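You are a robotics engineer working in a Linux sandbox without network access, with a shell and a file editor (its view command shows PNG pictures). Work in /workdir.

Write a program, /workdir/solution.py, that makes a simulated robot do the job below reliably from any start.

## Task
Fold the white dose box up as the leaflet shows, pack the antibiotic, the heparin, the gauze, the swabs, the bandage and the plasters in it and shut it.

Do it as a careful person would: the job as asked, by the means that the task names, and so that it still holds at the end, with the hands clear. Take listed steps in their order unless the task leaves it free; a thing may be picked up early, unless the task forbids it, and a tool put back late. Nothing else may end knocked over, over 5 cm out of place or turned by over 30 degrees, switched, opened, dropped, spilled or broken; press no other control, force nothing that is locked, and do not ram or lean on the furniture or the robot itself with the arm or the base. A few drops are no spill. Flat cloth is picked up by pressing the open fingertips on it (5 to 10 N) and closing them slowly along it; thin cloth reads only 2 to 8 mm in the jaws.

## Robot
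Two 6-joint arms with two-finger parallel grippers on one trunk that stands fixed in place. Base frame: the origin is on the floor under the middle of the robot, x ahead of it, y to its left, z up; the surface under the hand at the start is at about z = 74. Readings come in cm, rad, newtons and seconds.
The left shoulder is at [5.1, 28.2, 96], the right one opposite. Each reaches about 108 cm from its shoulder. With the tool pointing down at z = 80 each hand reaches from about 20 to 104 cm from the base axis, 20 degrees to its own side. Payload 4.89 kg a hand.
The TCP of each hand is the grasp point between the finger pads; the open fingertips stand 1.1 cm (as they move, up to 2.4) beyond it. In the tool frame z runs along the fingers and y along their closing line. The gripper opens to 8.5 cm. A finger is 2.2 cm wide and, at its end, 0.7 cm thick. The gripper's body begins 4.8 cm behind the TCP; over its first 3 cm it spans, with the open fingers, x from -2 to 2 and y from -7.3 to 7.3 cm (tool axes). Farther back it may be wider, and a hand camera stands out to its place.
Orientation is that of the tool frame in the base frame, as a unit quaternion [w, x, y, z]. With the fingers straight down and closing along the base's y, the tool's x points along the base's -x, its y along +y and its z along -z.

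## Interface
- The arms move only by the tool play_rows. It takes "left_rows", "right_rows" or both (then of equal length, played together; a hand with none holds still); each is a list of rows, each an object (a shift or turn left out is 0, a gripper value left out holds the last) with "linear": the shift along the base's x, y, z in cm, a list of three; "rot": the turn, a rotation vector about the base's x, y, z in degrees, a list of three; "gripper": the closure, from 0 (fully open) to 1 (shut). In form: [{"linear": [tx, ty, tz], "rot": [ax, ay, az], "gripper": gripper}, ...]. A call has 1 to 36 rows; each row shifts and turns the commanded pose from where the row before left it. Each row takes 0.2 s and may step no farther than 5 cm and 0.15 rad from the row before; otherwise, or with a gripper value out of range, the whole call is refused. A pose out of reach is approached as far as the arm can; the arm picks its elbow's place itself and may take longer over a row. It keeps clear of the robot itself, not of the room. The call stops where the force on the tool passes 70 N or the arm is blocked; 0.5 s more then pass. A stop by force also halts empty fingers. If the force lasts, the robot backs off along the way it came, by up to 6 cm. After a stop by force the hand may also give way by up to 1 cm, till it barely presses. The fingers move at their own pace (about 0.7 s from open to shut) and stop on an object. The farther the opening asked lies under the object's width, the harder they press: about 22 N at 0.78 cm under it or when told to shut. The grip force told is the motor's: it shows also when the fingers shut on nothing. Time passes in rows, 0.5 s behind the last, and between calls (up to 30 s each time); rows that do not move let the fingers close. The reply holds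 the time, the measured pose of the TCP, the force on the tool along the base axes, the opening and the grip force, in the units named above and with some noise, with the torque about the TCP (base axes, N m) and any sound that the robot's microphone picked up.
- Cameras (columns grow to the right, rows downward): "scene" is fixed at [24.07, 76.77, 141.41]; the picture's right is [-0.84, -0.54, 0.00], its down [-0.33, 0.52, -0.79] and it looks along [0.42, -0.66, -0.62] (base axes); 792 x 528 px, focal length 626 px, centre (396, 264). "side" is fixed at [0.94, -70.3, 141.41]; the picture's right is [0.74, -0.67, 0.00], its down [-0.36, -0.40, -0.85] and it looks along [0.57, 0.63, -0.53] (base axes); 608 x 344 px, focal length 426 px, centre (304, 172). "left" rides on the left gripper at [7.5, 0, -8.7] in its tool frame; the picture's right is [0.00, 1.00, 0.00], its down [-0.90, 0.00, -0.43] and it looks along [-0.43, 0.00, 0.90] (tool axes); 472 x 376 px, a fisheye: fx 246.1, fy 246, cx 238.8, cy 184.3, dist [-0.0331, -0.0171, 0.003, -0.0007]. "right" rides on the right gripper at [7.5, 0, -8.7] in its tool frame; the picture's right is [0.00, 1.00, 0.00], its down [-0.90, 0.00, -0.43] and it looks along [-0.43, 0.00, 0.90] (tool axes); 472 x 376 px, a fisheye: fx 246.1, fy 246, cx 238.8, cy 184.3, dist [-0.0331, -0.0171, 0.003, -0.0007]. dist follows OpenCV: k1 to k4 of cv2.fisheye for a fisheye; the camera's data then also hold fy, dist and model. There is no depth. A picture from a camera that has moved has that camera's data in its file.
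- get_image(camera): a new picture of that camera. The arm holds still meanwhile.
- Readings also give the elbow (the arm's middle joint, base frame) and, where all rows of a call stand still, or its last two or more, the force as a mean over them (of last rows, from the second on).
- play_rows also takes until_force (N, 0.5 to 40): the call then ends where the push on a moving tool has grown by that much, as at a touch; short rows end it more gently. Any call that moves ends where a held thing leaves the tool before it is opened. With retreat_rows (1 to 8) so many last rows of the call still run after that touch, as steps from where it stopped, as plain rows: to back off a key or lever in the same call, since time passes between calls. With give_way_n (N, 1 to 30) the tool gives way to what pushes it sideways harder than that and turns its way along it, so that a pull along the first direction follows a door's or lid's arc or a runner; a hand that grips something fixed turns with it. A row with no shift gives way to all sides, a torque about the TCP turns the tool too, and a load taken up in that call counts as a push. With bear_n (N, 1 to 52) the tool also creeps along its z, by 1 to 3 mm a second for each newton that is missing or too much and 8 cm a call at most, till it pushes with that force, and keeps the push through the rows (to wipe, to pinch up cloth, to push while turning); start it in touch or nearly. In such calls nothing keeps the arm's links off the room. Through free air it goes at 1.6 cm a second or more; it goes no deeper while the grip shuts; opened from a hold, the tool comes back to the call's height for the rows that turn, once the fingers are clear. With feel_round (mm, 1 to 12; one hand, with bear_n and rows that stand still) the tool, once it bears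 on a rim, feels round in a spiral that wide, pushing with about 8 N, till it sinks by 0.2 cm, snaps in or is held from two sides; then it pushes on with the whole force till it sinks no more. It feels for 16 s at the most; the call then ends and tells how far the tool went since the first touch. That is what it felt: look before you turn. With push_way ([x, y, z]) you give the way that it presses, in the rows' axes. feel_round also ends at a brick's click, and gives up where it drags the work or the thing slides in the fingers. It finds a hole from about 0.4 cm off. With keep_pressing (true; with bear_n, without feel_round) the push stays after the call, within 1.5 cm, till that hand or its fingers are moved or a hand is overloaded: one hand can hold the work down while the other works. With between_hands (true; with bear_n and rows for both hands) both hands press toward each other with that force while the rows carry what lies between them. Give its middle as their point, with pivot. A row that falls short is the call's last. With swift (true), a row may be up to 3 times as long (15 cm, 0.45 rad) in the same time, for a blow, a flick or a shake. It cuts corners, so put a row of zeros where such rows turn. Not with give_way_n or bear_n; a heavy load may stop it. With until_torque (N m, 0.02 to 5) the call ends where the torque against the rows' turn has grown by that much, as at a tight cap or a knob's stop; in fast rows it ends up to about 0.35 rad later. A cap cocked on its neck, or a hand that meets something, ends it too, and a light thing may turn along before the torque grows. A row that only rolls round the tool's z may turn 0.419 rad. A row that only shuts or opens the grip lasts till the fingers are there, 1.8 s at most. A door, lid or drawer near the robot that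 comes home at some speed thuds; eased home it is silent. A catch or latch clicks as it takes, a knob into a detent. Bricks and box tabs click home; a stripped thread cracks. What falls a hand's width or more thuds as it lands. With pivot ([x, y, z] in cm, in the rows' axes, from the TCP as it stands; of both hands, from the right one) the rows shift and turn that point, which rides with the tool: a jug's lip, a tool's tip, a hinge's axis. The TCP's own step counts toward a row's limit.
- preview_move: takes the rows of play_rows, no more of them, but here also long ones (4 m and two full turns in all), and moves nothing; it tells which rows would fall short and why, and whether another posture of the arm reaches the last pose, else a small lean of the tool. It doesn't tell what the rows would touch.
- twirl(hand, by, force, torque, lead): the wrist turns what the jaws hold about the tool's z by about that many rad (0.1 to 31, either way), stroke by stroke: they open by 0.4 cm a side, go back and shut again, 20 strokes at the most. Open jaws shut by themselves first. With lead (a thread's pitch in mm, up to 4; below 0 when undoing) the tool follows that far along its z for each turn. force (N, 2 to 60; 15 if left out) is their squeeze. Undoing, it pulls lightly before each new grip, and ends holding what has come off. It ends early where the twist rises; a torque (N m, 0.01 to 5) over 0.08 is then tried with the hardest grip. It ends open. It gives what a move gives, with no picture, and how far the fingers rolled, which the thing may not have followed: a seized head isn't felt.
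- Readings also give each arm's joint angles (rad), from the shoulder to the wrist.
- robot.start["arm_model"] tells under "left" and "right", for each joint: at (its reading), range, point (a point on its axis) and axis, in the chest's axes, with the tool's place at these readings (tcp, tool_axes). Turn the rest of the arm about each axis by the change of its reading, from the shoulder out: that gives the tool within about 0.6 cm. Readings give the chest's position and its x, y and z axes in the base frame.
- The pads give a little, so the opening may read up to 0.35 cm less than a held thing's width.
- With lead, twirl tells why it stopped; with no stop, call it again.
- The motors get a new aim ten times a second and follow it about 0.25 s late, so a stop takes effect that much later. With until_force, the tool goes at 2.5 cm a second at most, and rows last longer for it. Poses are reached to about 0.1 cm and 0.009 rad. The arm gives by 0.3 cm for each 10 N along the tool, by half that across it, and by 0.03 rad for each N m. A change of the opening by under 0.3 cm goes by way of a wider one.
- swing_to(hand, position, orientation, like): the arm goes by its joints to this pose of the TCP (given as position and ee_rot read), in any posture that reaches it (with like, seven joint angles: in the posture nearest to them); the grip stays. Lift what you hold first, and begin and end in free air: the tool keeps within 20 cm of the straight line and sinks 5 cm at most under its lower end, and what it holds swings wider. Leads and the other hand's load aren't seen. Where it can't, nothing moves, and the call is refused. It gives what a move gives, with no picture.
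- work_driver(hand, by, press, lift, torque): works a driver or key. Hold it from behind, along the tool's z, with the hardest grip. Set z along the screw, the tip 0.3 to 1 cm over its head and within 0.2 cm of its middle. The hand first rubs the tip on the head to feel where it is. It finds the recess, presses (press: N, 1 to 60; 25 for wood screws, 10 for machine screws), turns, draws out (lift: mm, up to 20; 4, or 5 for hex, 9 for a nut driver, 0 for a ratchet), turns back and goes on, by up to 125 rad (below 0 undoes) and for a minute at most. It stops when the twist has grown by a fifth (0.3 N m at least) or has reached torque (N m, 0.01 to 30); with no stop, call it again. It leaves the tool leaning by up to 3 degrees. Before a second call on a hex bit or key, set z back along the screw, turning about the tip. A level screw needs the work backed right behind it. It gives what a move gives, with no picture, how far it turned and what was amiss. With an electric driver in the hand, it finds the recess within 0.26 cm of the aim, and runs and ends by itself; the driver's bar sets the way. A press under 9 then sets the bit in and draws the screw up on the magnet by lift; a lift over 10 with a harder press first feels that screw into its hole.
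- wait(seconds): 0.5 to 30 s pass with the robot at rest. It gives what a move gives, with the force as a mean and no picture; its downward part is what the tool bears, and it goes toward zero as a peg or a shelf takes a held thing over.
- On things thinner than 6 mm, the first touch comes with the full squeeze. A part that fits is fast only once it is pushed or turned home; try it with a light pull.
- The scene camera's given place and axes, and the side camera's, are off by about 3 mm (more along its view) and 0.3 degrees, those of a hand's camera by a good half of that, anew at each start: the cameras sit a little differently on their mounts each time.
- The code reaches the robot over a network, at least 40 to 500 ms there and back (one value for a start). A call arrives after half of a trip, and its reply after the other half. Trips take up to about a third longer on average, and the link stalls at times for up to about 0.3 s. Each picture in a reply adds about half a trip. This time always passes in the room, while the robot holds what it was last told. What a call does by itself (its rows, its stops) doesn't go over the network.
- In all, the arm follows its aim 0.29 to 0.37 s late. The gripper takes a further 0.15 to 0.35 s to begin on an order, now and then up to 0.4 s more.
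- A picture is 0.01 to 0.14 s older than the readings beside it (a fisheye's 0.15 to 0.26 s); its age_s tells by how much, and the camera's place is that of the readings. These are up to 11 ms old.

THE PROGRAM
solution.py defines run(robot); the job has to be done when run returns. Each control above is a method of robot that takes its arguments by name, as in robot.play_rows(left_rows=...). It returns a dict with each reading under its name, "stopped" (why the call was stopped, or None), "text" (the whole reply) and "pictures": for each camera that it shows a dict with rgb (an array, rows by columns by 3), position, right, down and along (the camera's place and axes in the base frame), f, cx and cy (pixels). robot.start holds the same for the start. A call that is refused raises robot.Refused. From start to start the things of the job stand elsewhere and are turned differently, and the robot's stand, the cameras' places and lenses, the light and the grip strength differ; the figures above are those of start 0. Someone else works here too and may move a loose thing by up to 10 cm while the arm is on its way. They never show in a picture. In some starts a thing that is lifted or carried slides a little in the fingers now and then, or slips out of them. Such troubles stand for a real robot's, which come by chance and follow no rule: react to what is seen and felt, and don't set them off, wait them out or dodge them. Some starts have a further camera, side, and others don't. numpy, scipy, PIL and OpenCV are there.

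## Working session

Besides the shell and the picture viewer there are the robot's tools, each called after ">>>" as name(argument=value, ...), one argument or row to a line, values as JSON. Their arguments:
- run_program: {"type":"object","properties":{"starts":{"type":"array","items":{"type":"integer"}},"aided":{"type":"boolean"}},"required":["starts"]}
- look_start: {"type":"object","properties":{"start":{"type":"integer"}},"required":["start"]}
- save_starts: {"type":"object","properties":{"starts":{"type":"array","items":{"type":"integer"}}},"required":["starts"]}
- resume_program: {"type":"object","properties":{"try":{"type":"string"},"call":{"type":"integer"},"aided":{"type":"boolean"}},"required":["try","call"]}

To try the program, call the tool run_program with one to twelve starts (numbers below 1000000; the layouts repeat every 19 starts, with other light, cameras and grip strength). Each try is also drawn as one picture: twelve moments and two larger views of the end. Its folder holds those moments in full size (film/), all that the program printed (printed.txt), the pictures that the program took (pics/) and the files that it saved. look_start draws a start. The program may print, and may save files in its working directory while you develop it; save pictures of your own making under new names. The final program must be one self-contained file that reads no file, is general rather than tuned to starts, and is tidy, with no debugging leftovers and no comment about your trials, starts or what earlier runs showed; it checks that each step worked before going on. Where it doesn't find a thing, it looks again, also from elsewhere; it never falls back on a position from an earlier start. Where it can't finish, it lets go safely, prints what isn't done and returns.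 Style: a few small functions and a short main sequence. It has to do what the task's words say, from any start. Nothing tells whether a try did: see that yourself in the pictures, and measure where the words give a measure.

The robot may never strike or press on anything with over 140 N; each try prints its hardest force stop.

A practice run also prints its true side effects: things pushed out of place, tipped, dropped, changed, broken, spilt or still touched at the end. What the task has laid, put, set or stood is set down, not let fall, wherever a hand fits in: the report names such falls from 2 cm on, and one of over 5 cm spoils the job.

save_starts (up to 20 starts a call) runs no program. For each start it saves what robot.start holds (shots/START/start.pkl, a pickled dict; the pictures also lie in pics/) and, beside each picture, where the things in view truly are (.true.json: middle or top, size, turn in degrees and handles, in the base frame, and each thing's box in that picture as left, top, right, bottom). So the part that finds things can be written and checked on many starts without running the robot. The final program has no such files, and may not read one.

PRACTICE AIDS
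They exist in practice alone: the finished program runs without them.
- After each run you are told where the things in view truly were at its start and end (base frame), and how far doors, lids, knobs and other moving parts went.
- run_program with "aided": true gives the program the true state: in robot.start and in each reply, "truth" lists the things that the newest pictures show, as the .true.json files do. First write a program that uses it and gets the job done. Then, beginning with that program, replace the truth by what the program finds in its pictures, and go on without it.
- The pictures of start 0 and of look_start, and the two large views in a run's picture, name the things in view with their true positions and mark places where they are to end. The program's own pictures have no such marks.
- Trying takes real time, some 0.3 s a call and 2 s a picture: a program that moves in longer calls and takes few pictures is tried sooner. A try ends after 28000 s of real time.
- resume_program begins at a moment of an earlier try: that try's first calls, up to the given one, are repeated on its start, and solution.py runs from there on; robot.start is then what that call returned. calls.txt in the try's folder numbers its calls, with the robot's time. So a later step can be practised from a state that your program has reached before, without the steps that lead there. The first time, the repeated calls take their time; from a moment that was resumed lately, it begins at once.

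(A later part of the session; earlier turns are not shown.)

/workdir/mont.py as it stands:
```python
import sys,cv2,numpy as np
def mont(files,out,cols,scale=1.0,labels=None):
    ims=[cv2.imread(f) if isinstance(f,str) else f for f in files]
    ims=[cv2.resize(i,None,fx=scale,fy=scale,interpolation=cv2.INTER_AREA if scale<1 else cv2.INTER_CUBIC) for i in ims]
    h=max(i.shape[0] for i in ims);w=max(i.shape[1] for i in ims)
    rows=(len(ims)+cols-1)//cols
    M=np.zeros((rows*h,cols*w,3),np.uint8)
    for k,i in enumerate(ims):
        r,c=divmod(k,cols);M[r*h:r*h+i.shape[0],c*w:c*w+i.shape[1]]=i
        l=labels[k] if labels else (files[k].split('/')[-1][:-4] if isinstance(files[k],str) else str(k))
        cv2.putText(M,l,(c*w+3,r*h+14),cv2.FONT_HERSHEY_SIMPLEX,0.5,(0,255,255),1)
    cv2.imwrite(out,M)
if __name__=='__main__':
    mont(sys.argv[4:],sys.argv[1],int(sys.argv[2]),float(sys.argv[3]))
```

View /workdir/v/a.png

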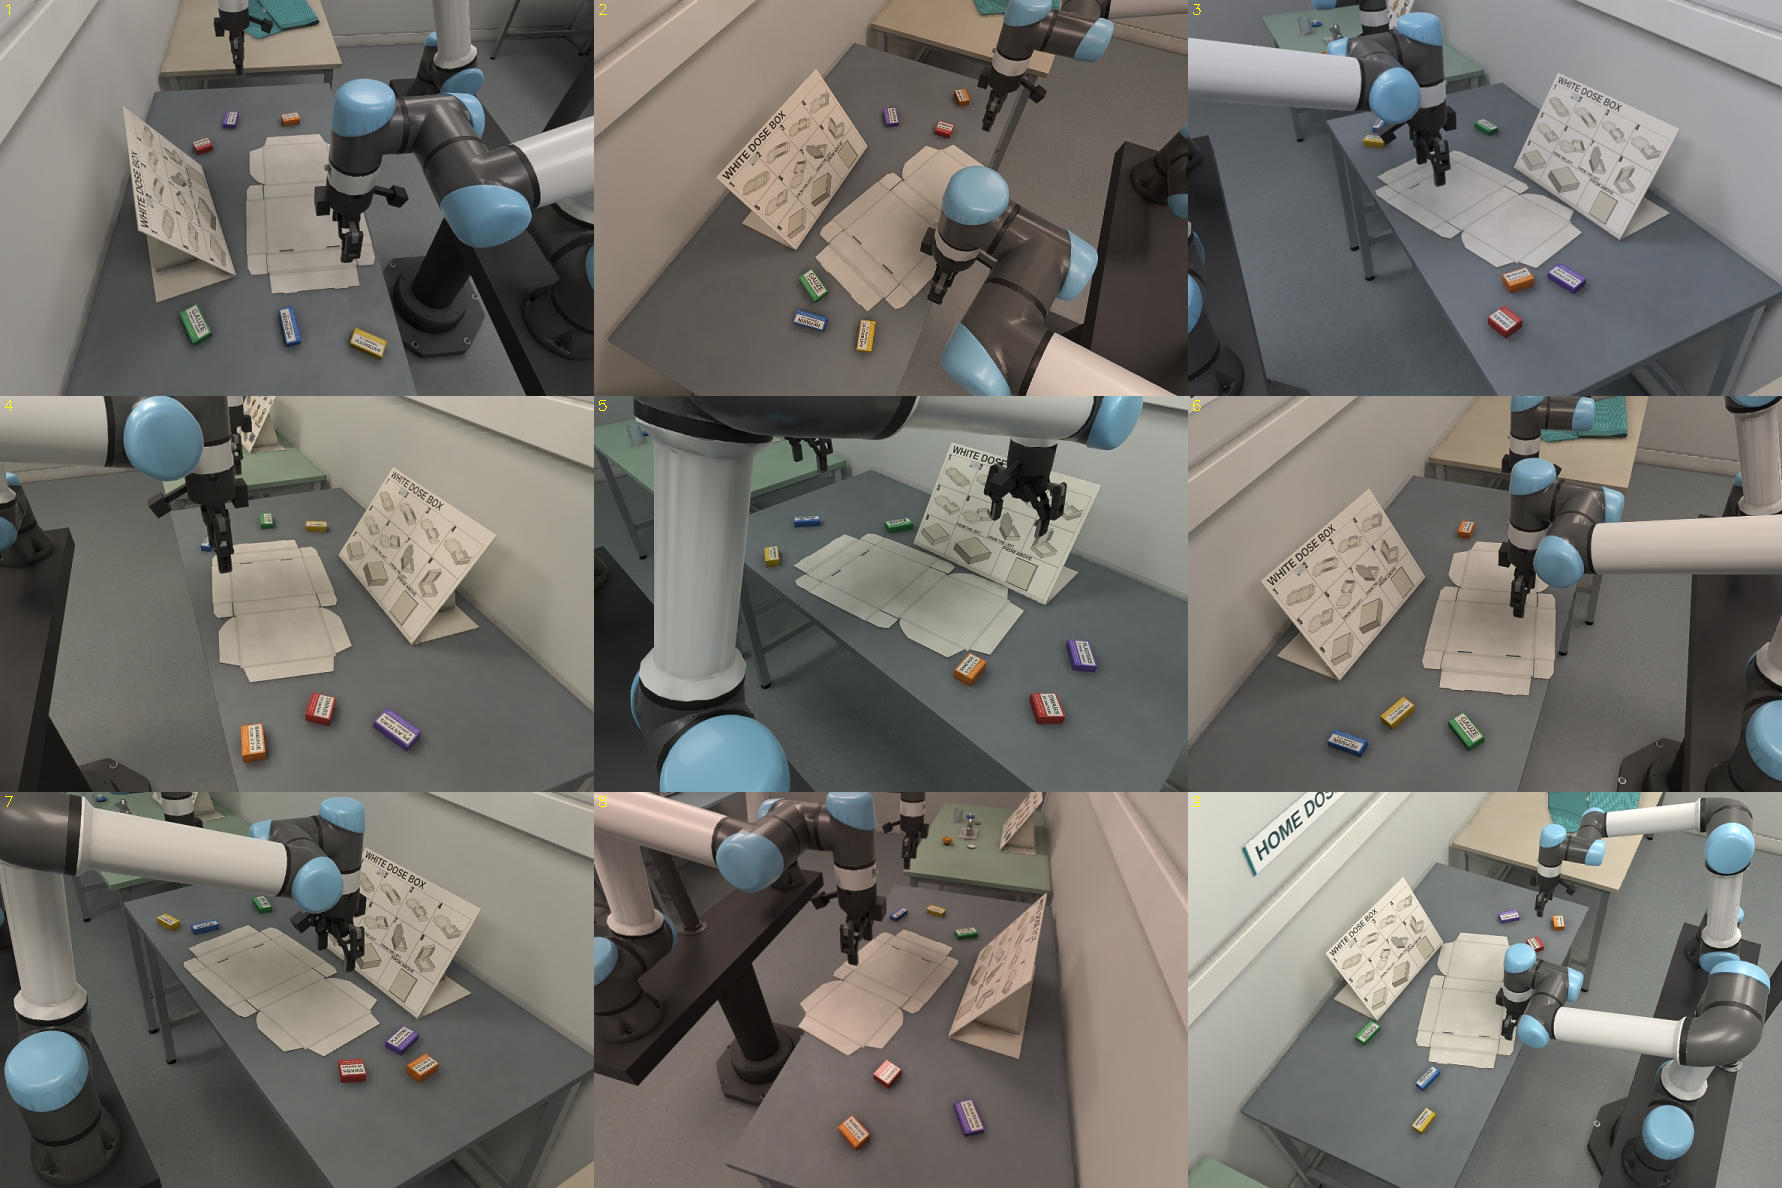

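View /workdir/v/b.png

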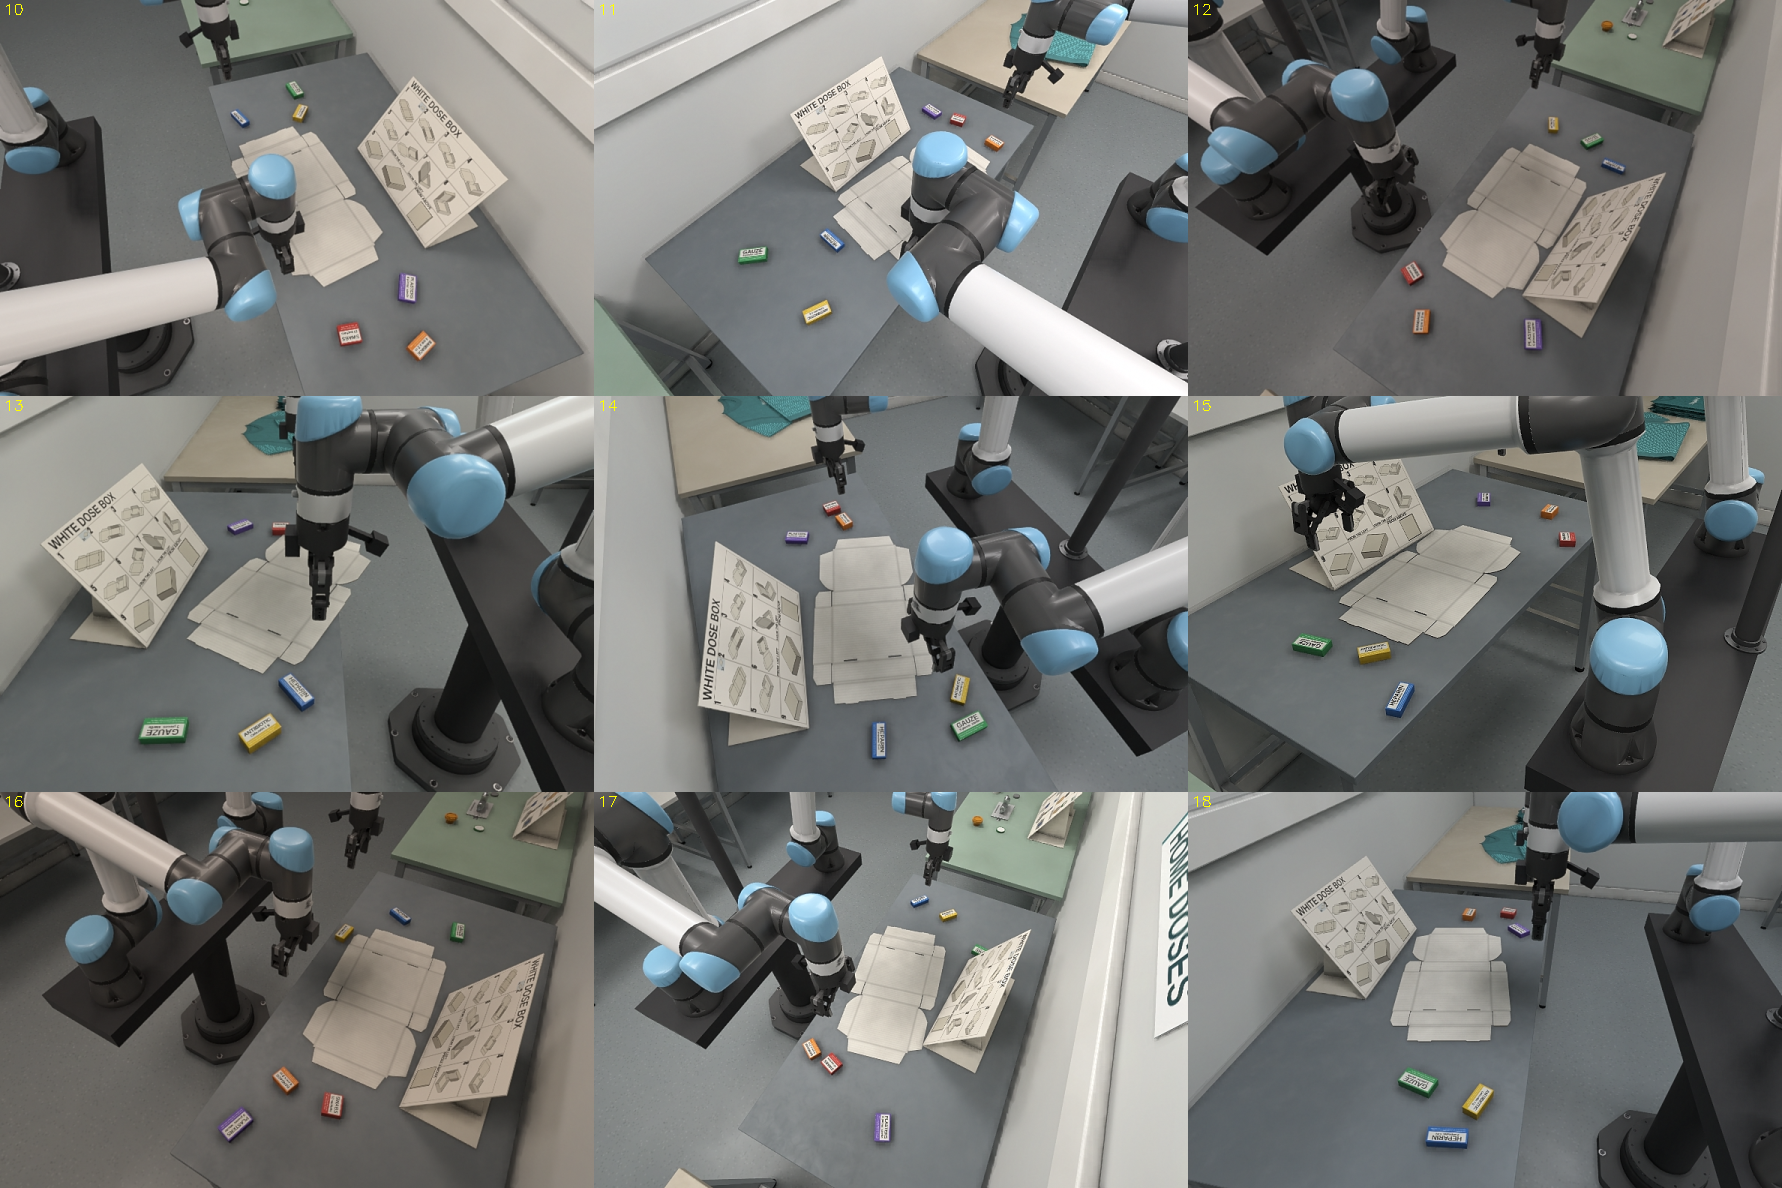

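```bash
cd /workdir; cat > solution.py <<'E'
import numpy as np, cv2, pickle
from scipy.spatial.transform import Rotation as Rot
def quat_R(q): return Rot.from_quat([q[1],q[2],q[3],q[0]])
DOWN=Rot.from_quat([0,1,0,0])
class Bot:
    def __init__(s,robot):
        s.r=robot; s.last=robot.start
        s.p={h:np.array(robot.start[h+'_position'],float) for h in('left','right')}
        s.R={h:quat_R(robot.start[h+'_ee_rot']) for h in('left','right')}
    def go(s,h,p,R,g=None,step=4,**kw):
        d=np.array(p)-s.p[h]; rv=(R*s.R[h].inv()).as_rotvec()
        n=int(max(1,np.ceil(np.linalg.norm(d)/step),np.ceil(np.linalg.norm(rv)/0.14)))
        row={'linear':list(d/n),'rot':list(np.degrees(rv)/n)}
        if g is not None: row['gripper']=g
        r=s.r.play_rows(**{h+'_rows':[row]*n},**kw)
        s.p[h]=np.array(p,float); s.R[h]=R; s.last=r
        print(r['text']); print([k for k in r], list(r['pictures']) if 'pictures' in r else None)
        return r
def run(robot):
    print(robot.start.keys()); print(robot.start.get('truth'))
    b=Bot(robot)
    yaw=Rot.from_euler('z',-17,degrees=True)
    c=np.array([63.8,9.6,74.]); u=yaw.apply([1,0,0]); v=yaw.apply([0,1,0])
    b.go('right',[50,-40,108],DOWN)
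    for du,dv,z,t in[(8,0,100,30),(12,-5,95,35),(16,-12,95,40),(16,0,95,40),(16,-12,88,40),(16,0,88,40)]:
        b.go('left',c+du*u+dv*v+[0,0,z-74],yaw*Rot.from_euler('y',-t,degrees=True)*DOWN)
        robot.get_image(camera='left')
    for du,dv,z in[(0,14,90),(0,0,90),(0,-14,90),(0,-28,90),(0,-8,105)]:
        b.go('left',c+du*u+dv*v+[0,0,z-74],yaw*Rot.from_euler('y',25,degrees=True)*DOWN)
        r=robot.get_image(camera='left')
    print(r['text'])
    b.go('left',[55,35,100],DOWN,g=1)
    robot.get_image(camera='scene');robot.get_image(camera='side')
E
```

```text
(no output)
```

>>> run_program(
  starts=[0],
  aided=true,
)

```text
start 0: the program ran to its end; ended at 27 s after 26 calls; force stops 0; side effects: none; picture: runs/002_start0/film.png
truly, at the start (base frame, cm): white dose box middle [63.8, 9.6, 74.1], turned 163.0 degrees; antibiotic middle [55.8, 41.5, 75.1], turned 90.0 degrees; white dose box inside top [63.8, 9.4, 74.3], turned 163.0 degrees; heparin middle [88.8, 38.4, 75.0], turned -105.0 degrees; gauze middle [65.1, 38.9, 75.0], turned -122.0 degrees; swabs middle [77.2, -33.1, 75.1], turned 83.0 degrees; bandage middle [56.0, -33.6, 75.2], turned -12.0 degrees; plasters middle [64.1, -50.2, 74.9], turned -92.0 degrees; white dose box right front ear middle [54.3, 25.4, 74.1], turned to -0.0 degrees (shut 90.0, open 0.0); white dose box wall top middle [68.4, 24.2, 74.1], turned to -0.0 degrees (shut 90.0, open 0.0); white dose box front wall middle [67.5, 21.3, 74.1], turned to -0.0 degrees (shut 90.0, open 0.0); white dose box inner wall middle [69.3, 27.0, 74.1], turned to -0.0 degrees (shut 90.0, open 0.0); white dose box lid middle [56.6, -13.5, 74.1], turned to 0.0 degrees (shut 90.0, open 0.0); white dose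 box lid flap middle [53.2, -24.3, 74.1], turned to 0.0 degrees (shut 90.0, open 0.0); white dose box right lid wing middle [44.3, -10.0, 74.1], turned to 0.0 degrees (shut 90.0, open 0.0); white dose box right side middle [50.7, 13.7, 74.1], turned to 0.0 degrees (shut 90.0, open 0.0)
truly, at the end (base frame, cm): white dose box middle [63.8, 9.6, 74.1], turned 163.0 degrees; antibiotic middle [55.8, 41.5, 75.1], turned 90.0 degrees; white dose box inside top [63.8, 9.4, 74.3], turned 163.0 degrees; heparin middle [88.8, 38.4, 75.0], turned -105.0 degrees; gauze middle [65.1, 38.9, 75.0], turned -122.0 degrees; swabs middle [77.2, -33.1, 75.1], turned 83.0 degrees; bandage middle [56.0, -33.6, 75.2], turned -12.0 degrees; plasters middle [64.1, -50.2, 74.9], turned -92.0 degrees; white dose box right front ear middle [54.3, 25.4, 74.1], turned to -0.0 degrees (shut 90.0, open 0.0); white dose box inner wall middle [69.3, 27.0, 74.1], turned to -0.0 degrees (shut 90.0, open 0.0); white dose box wall top middle [68.4, 24.2, 74.1], turned to -0.0 degrees (shut 90.0, open 0.0); white dose box front wall middle [67.5, 21.3, 74.1], turned to -0.0 degrees (shut 90.0, open 0.0); white dose box right side middle [50.7, 13.7, 74.1], turned to 0.0 degrees (shut 90.0, open 0.0); white dose box lid flap middle [53.2, -24.3, 74.1], turned to 0.0 degrees (shut 90.0, open 0.0); white dose box left front ear middle [80.7, 17.1, 74.1], turned to -0.0 degrees (shut 90.0, open 0.0); white dose box right back ear middle [47.0, 2.0, 74.1], turned to 0.0 degrees (shut 90.0, open 0.0)
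truly, parts that move: white dose box right front ear turns from 90 (shut) to 0 (open) degrees: -0 at the start, -0 to -0 on the way, -0 at the end; white dose box wall top turns from 90 (shut) to 0 (open) degrees: -0 at the start, -0 to -0 on the way, -0 at the end; white dose box front wall turns from 90 (shut) to 0 (open) degrees: -0 at the start, -0 to -0 on the way, -0 at the end; white dose box inner wall turns from 90 (shut) to 0 (open) degrees: -0 at the start, -0 to -0 on the way, -0 at the end; white dose box lid turns from 90 (shut) to 0 (open) degrees: 0 at the start, 0 to 0 on the way, 0 at the end; white dose box lid flap turns from 90 (shut) to 0 (open) degrees: 0 at the start, 0 to 0 on the way, 0 at the end; white dose box right lid wing turns from 90 (shut) to 0 (open) degrees: 0 at the start, 0 to 0 on the way, 0 at the end; white dose box right side turns from 90 (shut) to 0 (open) degrees: 0 at the start, 0 to 0 on the way, 0 at the end
ing', 'right_grasp_force', 'right_joint angles', 'right_elbow', "left joints allow a turn about the tool's z of", 'chest position', 'chest axes', 'truth', 'pictures'] []
t: 23.5
left_position: [61.51, 1.93, 105.01]
left_ee_rot: [-0.215, 0.145, 0.965, 0.031]
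left_force: [0.6, 0.3, -0.3]
left_moment: [-0.06, 0.01, -0.02]
left_opening: 8.5
left_grasp_force: 0.2
left_joint angles: [0.41, 0.752, 0.0, 0.714, 1.031, 1.52, 0.101]
left_elbow: [32.2, 29.77, 127.41]
right_position: [49.95, -39.82, 108.03]
right_ee_rot: [0.0, 0.0, 1.0, 0.0]
right_force: [0.5, 0.6, 0.0]
right_moment: [-0.04, -0.01, 0.0]
right_opening: 8.52
right_grasp_force: 0.0
right_joint angles: [-0.26, -0.162, 0.0, 1.88, 1.717, 1.571, -0.26]
right_elbow: [-0.42, -39.58, 137.88]
left joints allow a turn about the tool's z of: [3.142, -2.967]
chest position: [-0.01, -0.0, 95.99]
chest axes: [[1.0, 0.0001, 0.0], [-0.0001, 1.0, 0.0], [0.0, 0.0, 1.0]]
['stopped', 'text', 't', 'left_position', 'left_ee_rot', 'left_force', 'left_moment', 'left_opening', 'left_grasp_force', 'left_joint angles', 'left_elbow', 'right_position', 'right_ee_rot', 'right_force', 'right_moment', 'right_opening', 'right_grasp_force', 'right_joint angles', 'right_elbow', "left joints allow a turn about the tool's z of", 'chest position', 'chest axes', 'truth', 'pictures'] []
taken
t: 26.4
left_position: [54.95, 35.11, 99.93]
left_ee_rot: [-0.001, -0.002, 1.0, -0.002]
left_force: [-0.3, 0.3, -0.8]
left_moment: [-0.03, -0.02, 0.01]
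left_opening: 0.02
left_grasp_force: 16.4
left_joint angles: [-0.136, 0.026, 0.0, 1.918, 1.943, 1.567, -0.133]
left_elbow: [7.47, 41.39, 138.32]
right_position: [49.94, -39.81, 108.04]
right_ee_rot: [0.0, 0.0, 1.0, 0.0]
right_force: [0.7, 0.3, -0.5]
right_moment: [-0.03, 0.0, -0.02]
right_opening: 8.52
right_grasp_force: 0.0
right_joint angles: [-0.26, -0.162, 0.0, 1.88, 1.717, 1.571, -0.26]
right_elbow: [-0.74, -39.44, 138.15]
left joints allow a turn about the tool's z of: [2.793, -3.142]
chest position: [-0.02, 0.01, 95.99]
chest axes: [[1.0, 0.0001, 0.0001], [-0.0001, 1.0, -0.0001], [-0.0001, 0.0001, 1.0]]
['stopped', 'text', 't', 'left_position', 'left_ee_rot', 'left_force', 'left_moment', 'left_opening', 'left_grasp_force', 'left_joint angles', 'left_elbow', 'right_position', 'right_ee_rot', 'right_force', 'right_moment', 'right_opening', 'right_grasp_force', 'right_joint angles', 'right_elbow', "left joints allow a turn about the tool's z of", 'chest position', 'chest axes', 'truth', 'pictures'] []
```

```bash
cd /workdir; ls runs/002_start0 runs/002_start0/*/; cat runs/002_start0/calls.txt; head -c 1500 runs/002_start0/printed.txt; python3 mont.py v/a.png 3 1.3 $(ls runs/002_start0/pics/*left.png | head -7 | tail -6)
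```

```text
runs/002_start0:
calls.txt
film
film.png
pics
printed.txt
solution.py

runs/002_start0/film/:
00_0s.png
01_6s.png
02_6s.png
03_11s.png
04_11s.png
05_17s.png
06_17s.png
07_24s.png
08_24s.png
09_27s.png
10_27s.png
11_27s.png

runs/002_start0/pics/:
000_left.json
000_left.png
000_right.json
000_right.png
000_scene.json
000_scene.png
000_side.json
000_side.png
003_left.json
003_left.png
006_left.json
006_left.png
008_left.json
008_left.png
010_left.json
010_left.png
013_left.json
013_left.png
015_left.json
015_left.png
017_left.json
017_left.png
020_left.json
020_left.png
022_left.json
022_left.png
024_left.json
024_left.png
027_left.json
027_left.png
029_scene.json
029_scene.png
030_side.json
030_side.png
1 2.0 s play_rows
2 4.0 s play_rows
3 4.2 s get_image
4 5.7 s play_rows
5 5.8 s get_image
6 7.3 s play_rows
7 7.5 s get_image
8 9.0 s play_rows
9 9.2 s get_image
10 10.9 s play_rows
11 11.0 s get_image
12 12.5 s play_rows
13 12.7 s get_image
14 15.4 s play_rows
15 15.5 s get_image
16 17.3 s play_rows
17 17.4 s get_image
18 19.2 s play_rows
19 19.3 s get_image
20 21.1 s play_rows
21 21.2 s get_image
22 23.5 s play_rows
23 23.7 s get_image
24 26.4 s play_rows
25 26.5 s get_image
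26 26.8 s get_image
dict_keys(['stopped', 'text', 't', 'left_position', 'left_ee_rot', 'left_force', 'left_moment', 'left_opening', 'left_grasp_force', 'left_joint angles', 'left_elbow', 'right_position', 'right_ee_rot', 'right_force', 'right_moment', 'right_opening', 'right_grasp_force', 'right_joint angles', 'right_elbow', 'chest position', 'chest axes', 'truth', 'pictures', 'arm_model'])
[{'name': 'white dose box', 'centre': [63.8, 9.6, 74.1], 'size': [22.3, 19.3, 0.3], 'yaw': 163.0, 'tilt': 0, 'foot_top_z': [74.0, 74.3]}, {'name': 'antibiotic', 'centre': [55.8, 41.5, 75.1], 'size': [7.0, 3.6, 2.2], 'yaw': 90.0, 'tilt': 0, 'foot_top_z': [74.0, 76.2]}, {'name': 'white dose box inside', 'top': [63.8, 9.4, 74.3], 'size': [19.6, 15.6], 'yaw': 163.0}, {'name': 'heparin', 'centre': [88.8, 38.4, 75.0], 'size': [8.0, 3.2, 2.0], 'yaw': -105.0, 'tilt': 0, 'foot_top_z': [74.0, 76.0]}, {'name': 'gauze', 'centre': [65.1, 38.9, 75.0], 'size': [8.0, 4.2, 2.0], 'yaw': -122.0, 'tilt': 0, 'foot_top_z': [74.0, 76.0]}, {'name': 'swabs', 'centre': [77.2, -33.1, 75.1], 'size': [5.4, 4.8, 2.2], 'yaw': 83.0, 'tilt': 0, 'foot_top_z': [74.0, 76.2]}, {'name': 'bandage', 'centre': [56.0, -33.6, 75.2], 'size': [6.0, 4.0, 2.4], 'yaw': -12.0, 'tilt': 0, 'foot_top_z': [74.0, 76.4]}, {'name': 'plasters', 'centre': [64.1, -50.2, 74.9], 'size': [7.5, 4.5, 1.8], 'yaw': -92.0, 'tilt': 0, 'foot_top_z': [74.0, 75.8]}, {'name': 'white dose box right front ear', 'centre': [54.3, 25.4, 74.1], 'handles': [[55.4, 27.4, 74.1]], 'moves':
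```

View /workdir/v/a.png

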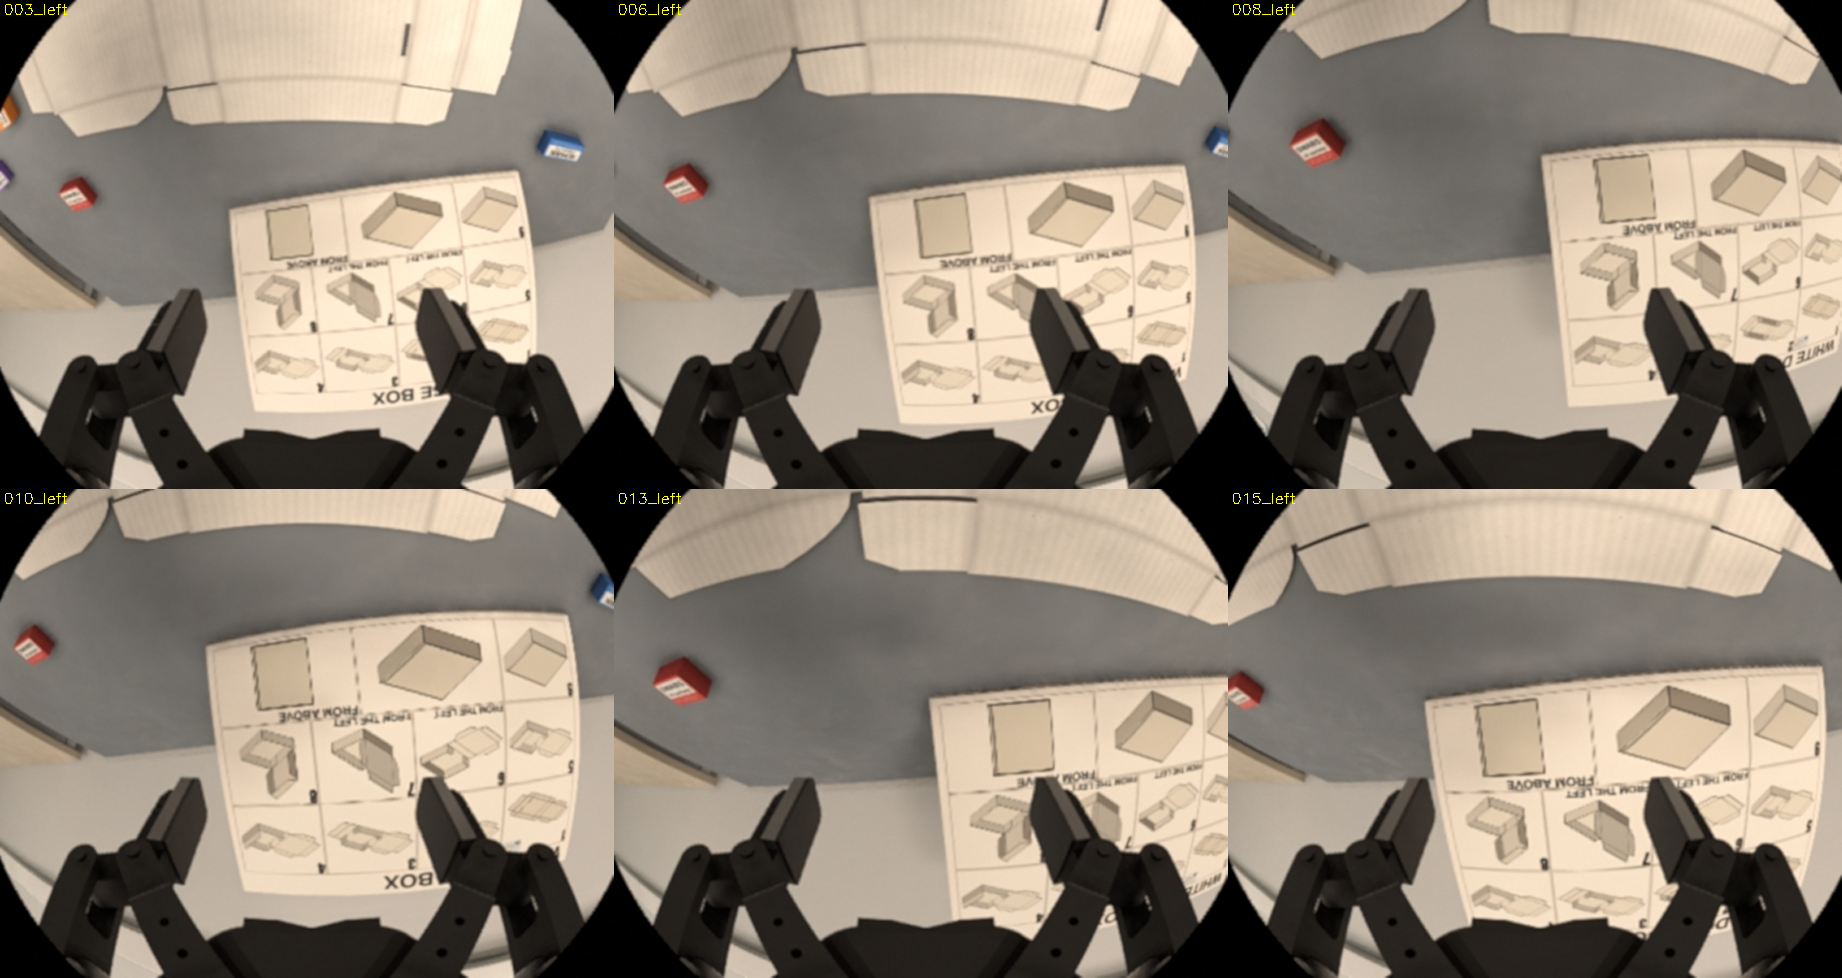

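```bash
cd /workdir; cat > dev.py <<'E'
import numpy as np, cv2, json, pickle, glob
from mont import mont
def load(f):
    c=json.load(open(f[:-4]+'.json')); c={k:(np.array(v) if isinstance(v,list) else v) for k,v in c.items()}
    c['rgb']=cv2.imread(f)[:,:,::-1].copy(); return c
def project(c,P):
    d=np.asarray(P,float)-c['position']
    x=d@c['right'];y=d@c['down'];z=d@c['along']
    if c.get('model')=='fisheye':
        r=np.hypot(x,y)+1e-9; th=np.arctan2(r,z); k=c['dist']; t2=th*th
        td=th*(1+t2*(k[0]+t2*(k[1]+t2*(k[2]+t2*k[3]))))
        td=np.where(th>1.3,10,td)
        return np.stack([c['cx']+c['f']*td*x/r,c['cy']+c['fy']*td*y/r],-1)
    z=np.maximum(z,1e-3)
    return np.stack([c['cx']+c['f']*x/z,c['cy']+c['f']*y/z],-1)
def ortho(c,o,ex,ey,w,h,s):
    X,Y=np.meshgrid(np.arange(int(w*s))/s,np.arange(int(h*s))/s)
    P=np.asarray(o)+X[...,None]*ex+Y[...,None]*ey
    uv=project(c,P).astype(np.float32)
    return cv2.remap(c['rgb'],uv[...,0],uv[...,1],cv2.INTER_CUBIC)
def truth(i):
    T={}
    for f in glob.glob(f'shots/{i}/pics/*.true.json'):
        for t in json.load(open(f))['things']: T[t['name']]=t
    return T
E
python3 -c "
from dev import *
for i in range(19):
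    T=truth(i); b=T['white dose box']; c=np.array(b['centre'])
    for k,t in T.items():
        if 'axis' in t and i in(1,2,13,17):
            a=np.radians(b['yaw']+180); R=np.array([[np.cos(a),np.sin(a),0],[-np.sin(a),np.cos(a),0],[0,0,1]])
            print(i,k,'c',(R@(t['centre']-c)).round(1),'piv',(R@(t['pivot']-c)).round(1),'ax',(R@t['axis']).round(1),[ (R@(h-c)).round(1) for h in t.get('handles',[])])
a=np.radians(-17.4);u=np.array([np.cos(a),np.sin(a),0]);v=np.array([-np.sin(a),np.cos(a),0]);c=np.array([63.8,9.6,74.3])
ims=[]
for n in['017','020','022','024']:
    C=load(f'runs/002_start0/pics/{n}_left.png')
    ims.append(ortho(C,c+20*u+26*v,-v,-u,70,40,26).astype(float))
out=np.zeros_like(ims[0])
for k,(lo,hi) in enumerate([(0,19),(19,33),(33,47),(47,70)]): out[:,lo*26:hi*26]=ims[k][:,lo*26:hi*26]
out=out[:,:,::-1].astype(np.uint8).copy()
for x in range(0,71,2):
    cv2.line(out,(x*26,0),(x*26,8),(0,255,255));cv2.putText(out,str(26-x),(x*26-8,22),0,0.4,(0,255,255))
for y in range(0,41,2):
    cv2.line(out,(0,y*26),(8,y*26),(0,255,255));cv2.putText(out,str(20-y),(10,y*26+4),0,0.4,(0,255,255))
cv2.imwrite('v/a.png',out)
I=cv2.imread('shots/0/pics/000_scene.png')
H=cv2.getPerspectiveTransform(np.float32([[90,127],[290,47],[356,187],[192,298]]),np.float32([[0,0],[1400,0],[1400,1000],[0,1000]]))
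cv2.imwrite('v/b.png',cv2.warpPerspective(I,H,(1400,1000),flags=cv2.INTER_LANCZOS4))
"
```

```text
1 white dose box inner wall c [-0.1 18.3  0. ] piv [-0.1 15.7  0. ] ax [1. 0. 0.] [array([-0.1, 20.1,  0. ])]
1 white dose box wall top c [-0.1 15.3  0. ] piv [ 0. 15.  0.] ax [1. 0. 0.] []
1 white dose box front wall c [ 0.  12.3  0. ] piv [0.  9.7 0. ] ax [1. 0. 0.] []
1 white dose box right front ear c [-13.8  12.2   0. ] piv [-13.9   9.3   0. ] ax [1. 0. 0.] [array([-13.4,  14.5,   0. ])]
1 white dose box left lid wing c [ 13.  -24.4   0. ] piv [ 10.9 -24.1   0. ] ax [ 0. -1.  0.] [array([ 14.6, -25.6,   0. ])]
1 white dose box lid flap c [  0.2 -35.5   0. ] piv [  0.2 -33.2   0. ] ax [-1. -0.  0.] [array([  0.2, -36.9,   0. ])]
1 white dose box left front ear c [13.8 12.3  0. ] piv [13.9  9.4  0. ] ax [1. 0. 0.] [array([12.7, 14.6,  0. ])]
1 white dose box lid c [  0.2 -24.1   0. ] piv [  0.1 -14.9   0. ] ax [-1. -0.  0.] []
2 white dose box lid flap c [ -0.3 -35.5   0. ] piv [ -0.3 -33.3   0. ] ax [-1.  0.  0.] [array([ -0.3, -37. ,   0. ])]
2 white dose box lid c [ -0.1 -24.2   0. ] piv [ -0.1 -15.    0. ] ax [-1.  0.  0.] []
2 white dose box right lid wing c [-12.9 -24.4   0. ] piv [-10.9 -24.    0. ] ax [0. 1. 0.] [array([-14.5, -25.6,   0. ])]
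2 white dose box right front ear c [-13.7  12.3   0. ] piv [-13.8   9.4   0. ] ax [ 1. -0.  0.] [array([-13.3,  14.6,   0. ])]
2 white dose box right side c [-13.8   0.1   0. ] piv [-11.1   0.1   0. ] ax [0. 1. 0.] []
2 white dose box left lid wing c [ 12.6 -24.6   0. ] piv [ 10.6 -24.3   0. ] ax [-0. -1.  0.] [array([ 14.2, -25.9,   0. ])]
2 white dose box back wall c [ -0.1 -12.4   0. ] piv [-0.1 -9.6  0. ] ax [-1.  0.  0.] []
2 white dose box right back ear c [-13.9 -12.2   0. ] piv [-14.   -9.2   0. ] ax [-1.  0.  0.] [array([-13.4, -14.5,   0. ])]
13 white dose box left lid wing c [ 12.6 -24.5   0. ] piv [ 10.5 -24.2   0. ] ax [-0. -1.  0.] [array([ 14.1, -25.8,   0. ])]
13 white dose box lid flap c [ -0.2 -35.5   0. ] piv [ -0.2 -33.2   0. ] ax [-1.  0.  0.] [array([ -0.3, -36.9,   0. ])]
13 white dose box lid c [ -0.2 -24.1   0. ] piv [ -0.2 -14.9   0. ] ax [-1.  0.  0.] []
13 white dose box right front ear c [-13.7  12.4   0. ] piv [-13.8   9.5   0. ] ax [ 1. -0.  0.] [array([-13.3,  14.7,   0. ])]
13 white dose box left back ear c [ 13.7 -12.3   0. ] piv [13.8 -9.4  0. ] ax [-1.  0.  0.] [array([ 12.6, -14.6,   0. ])]
13 white dose box back wall c [ -0.1 -12.3   0. ] piv [-0.2 -9.6  0. ] ax [-1.  0.  0.] []
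13 white dose box right lid wing c [-13.  -24.3   0. ] piv [-10.9 -24.1   0. ] ax [0. 1. 0.] [array([-14.6, -25.5,   0. ])]
13 white dose box right side c [-13.9   0.1   0. ] piv [-11.2   0.1   0. ] ax [0. 1. 0.] []
17 white dose box inner wall c [ 0.1 18.3  0. ] piv [ 0.1 15.6  0. ] ax [ 1. -0.  0.] [array([ 0.2, 20. ,  0. ])]
17 white dose box wall top c [ 0.1 15.3  0. ] piv [ 0.1 14.9  0. ] ax [ 1. -0.  0.] []
17 white dose box front wall c [ 0.1 12.4  0. ] piv [-0.   9.6  0. ] ax [ 1. -0.  0.] []
17 white dose box left front ear c [13.8 12.1  0. ] piv [13.9  9.2  0. ] ax [ 1. -0.  0.] [array([12.9, 14.3,  0. ])]
17 white dose box right front ear c [-13.7  12.3   0. ] piv [-13.9   9.4   0. ] ax [ 1. -0.  0.] [array([-13.3,  14.6,   0. ])]
17 white dose box lid flap c [ -0.3 -35.5   0. ] piv [ -0.3 -33.3   0. ] ax [-1.  0.  0.] [array([ -0.4, -36.9,   0. ])]
17 white dose box right lid wing c [-13.1 -24.4   0. ] piv [-10.9 -24.1   0. ] ax [0. 1. 0.] [array([-14.6, -25.6,   0. ])]
17 white dose box lid c [ -0.2 -24.2   0. ] piv [ -0.1 -15.    0. ] ax [-1.  0.  0.] []
```

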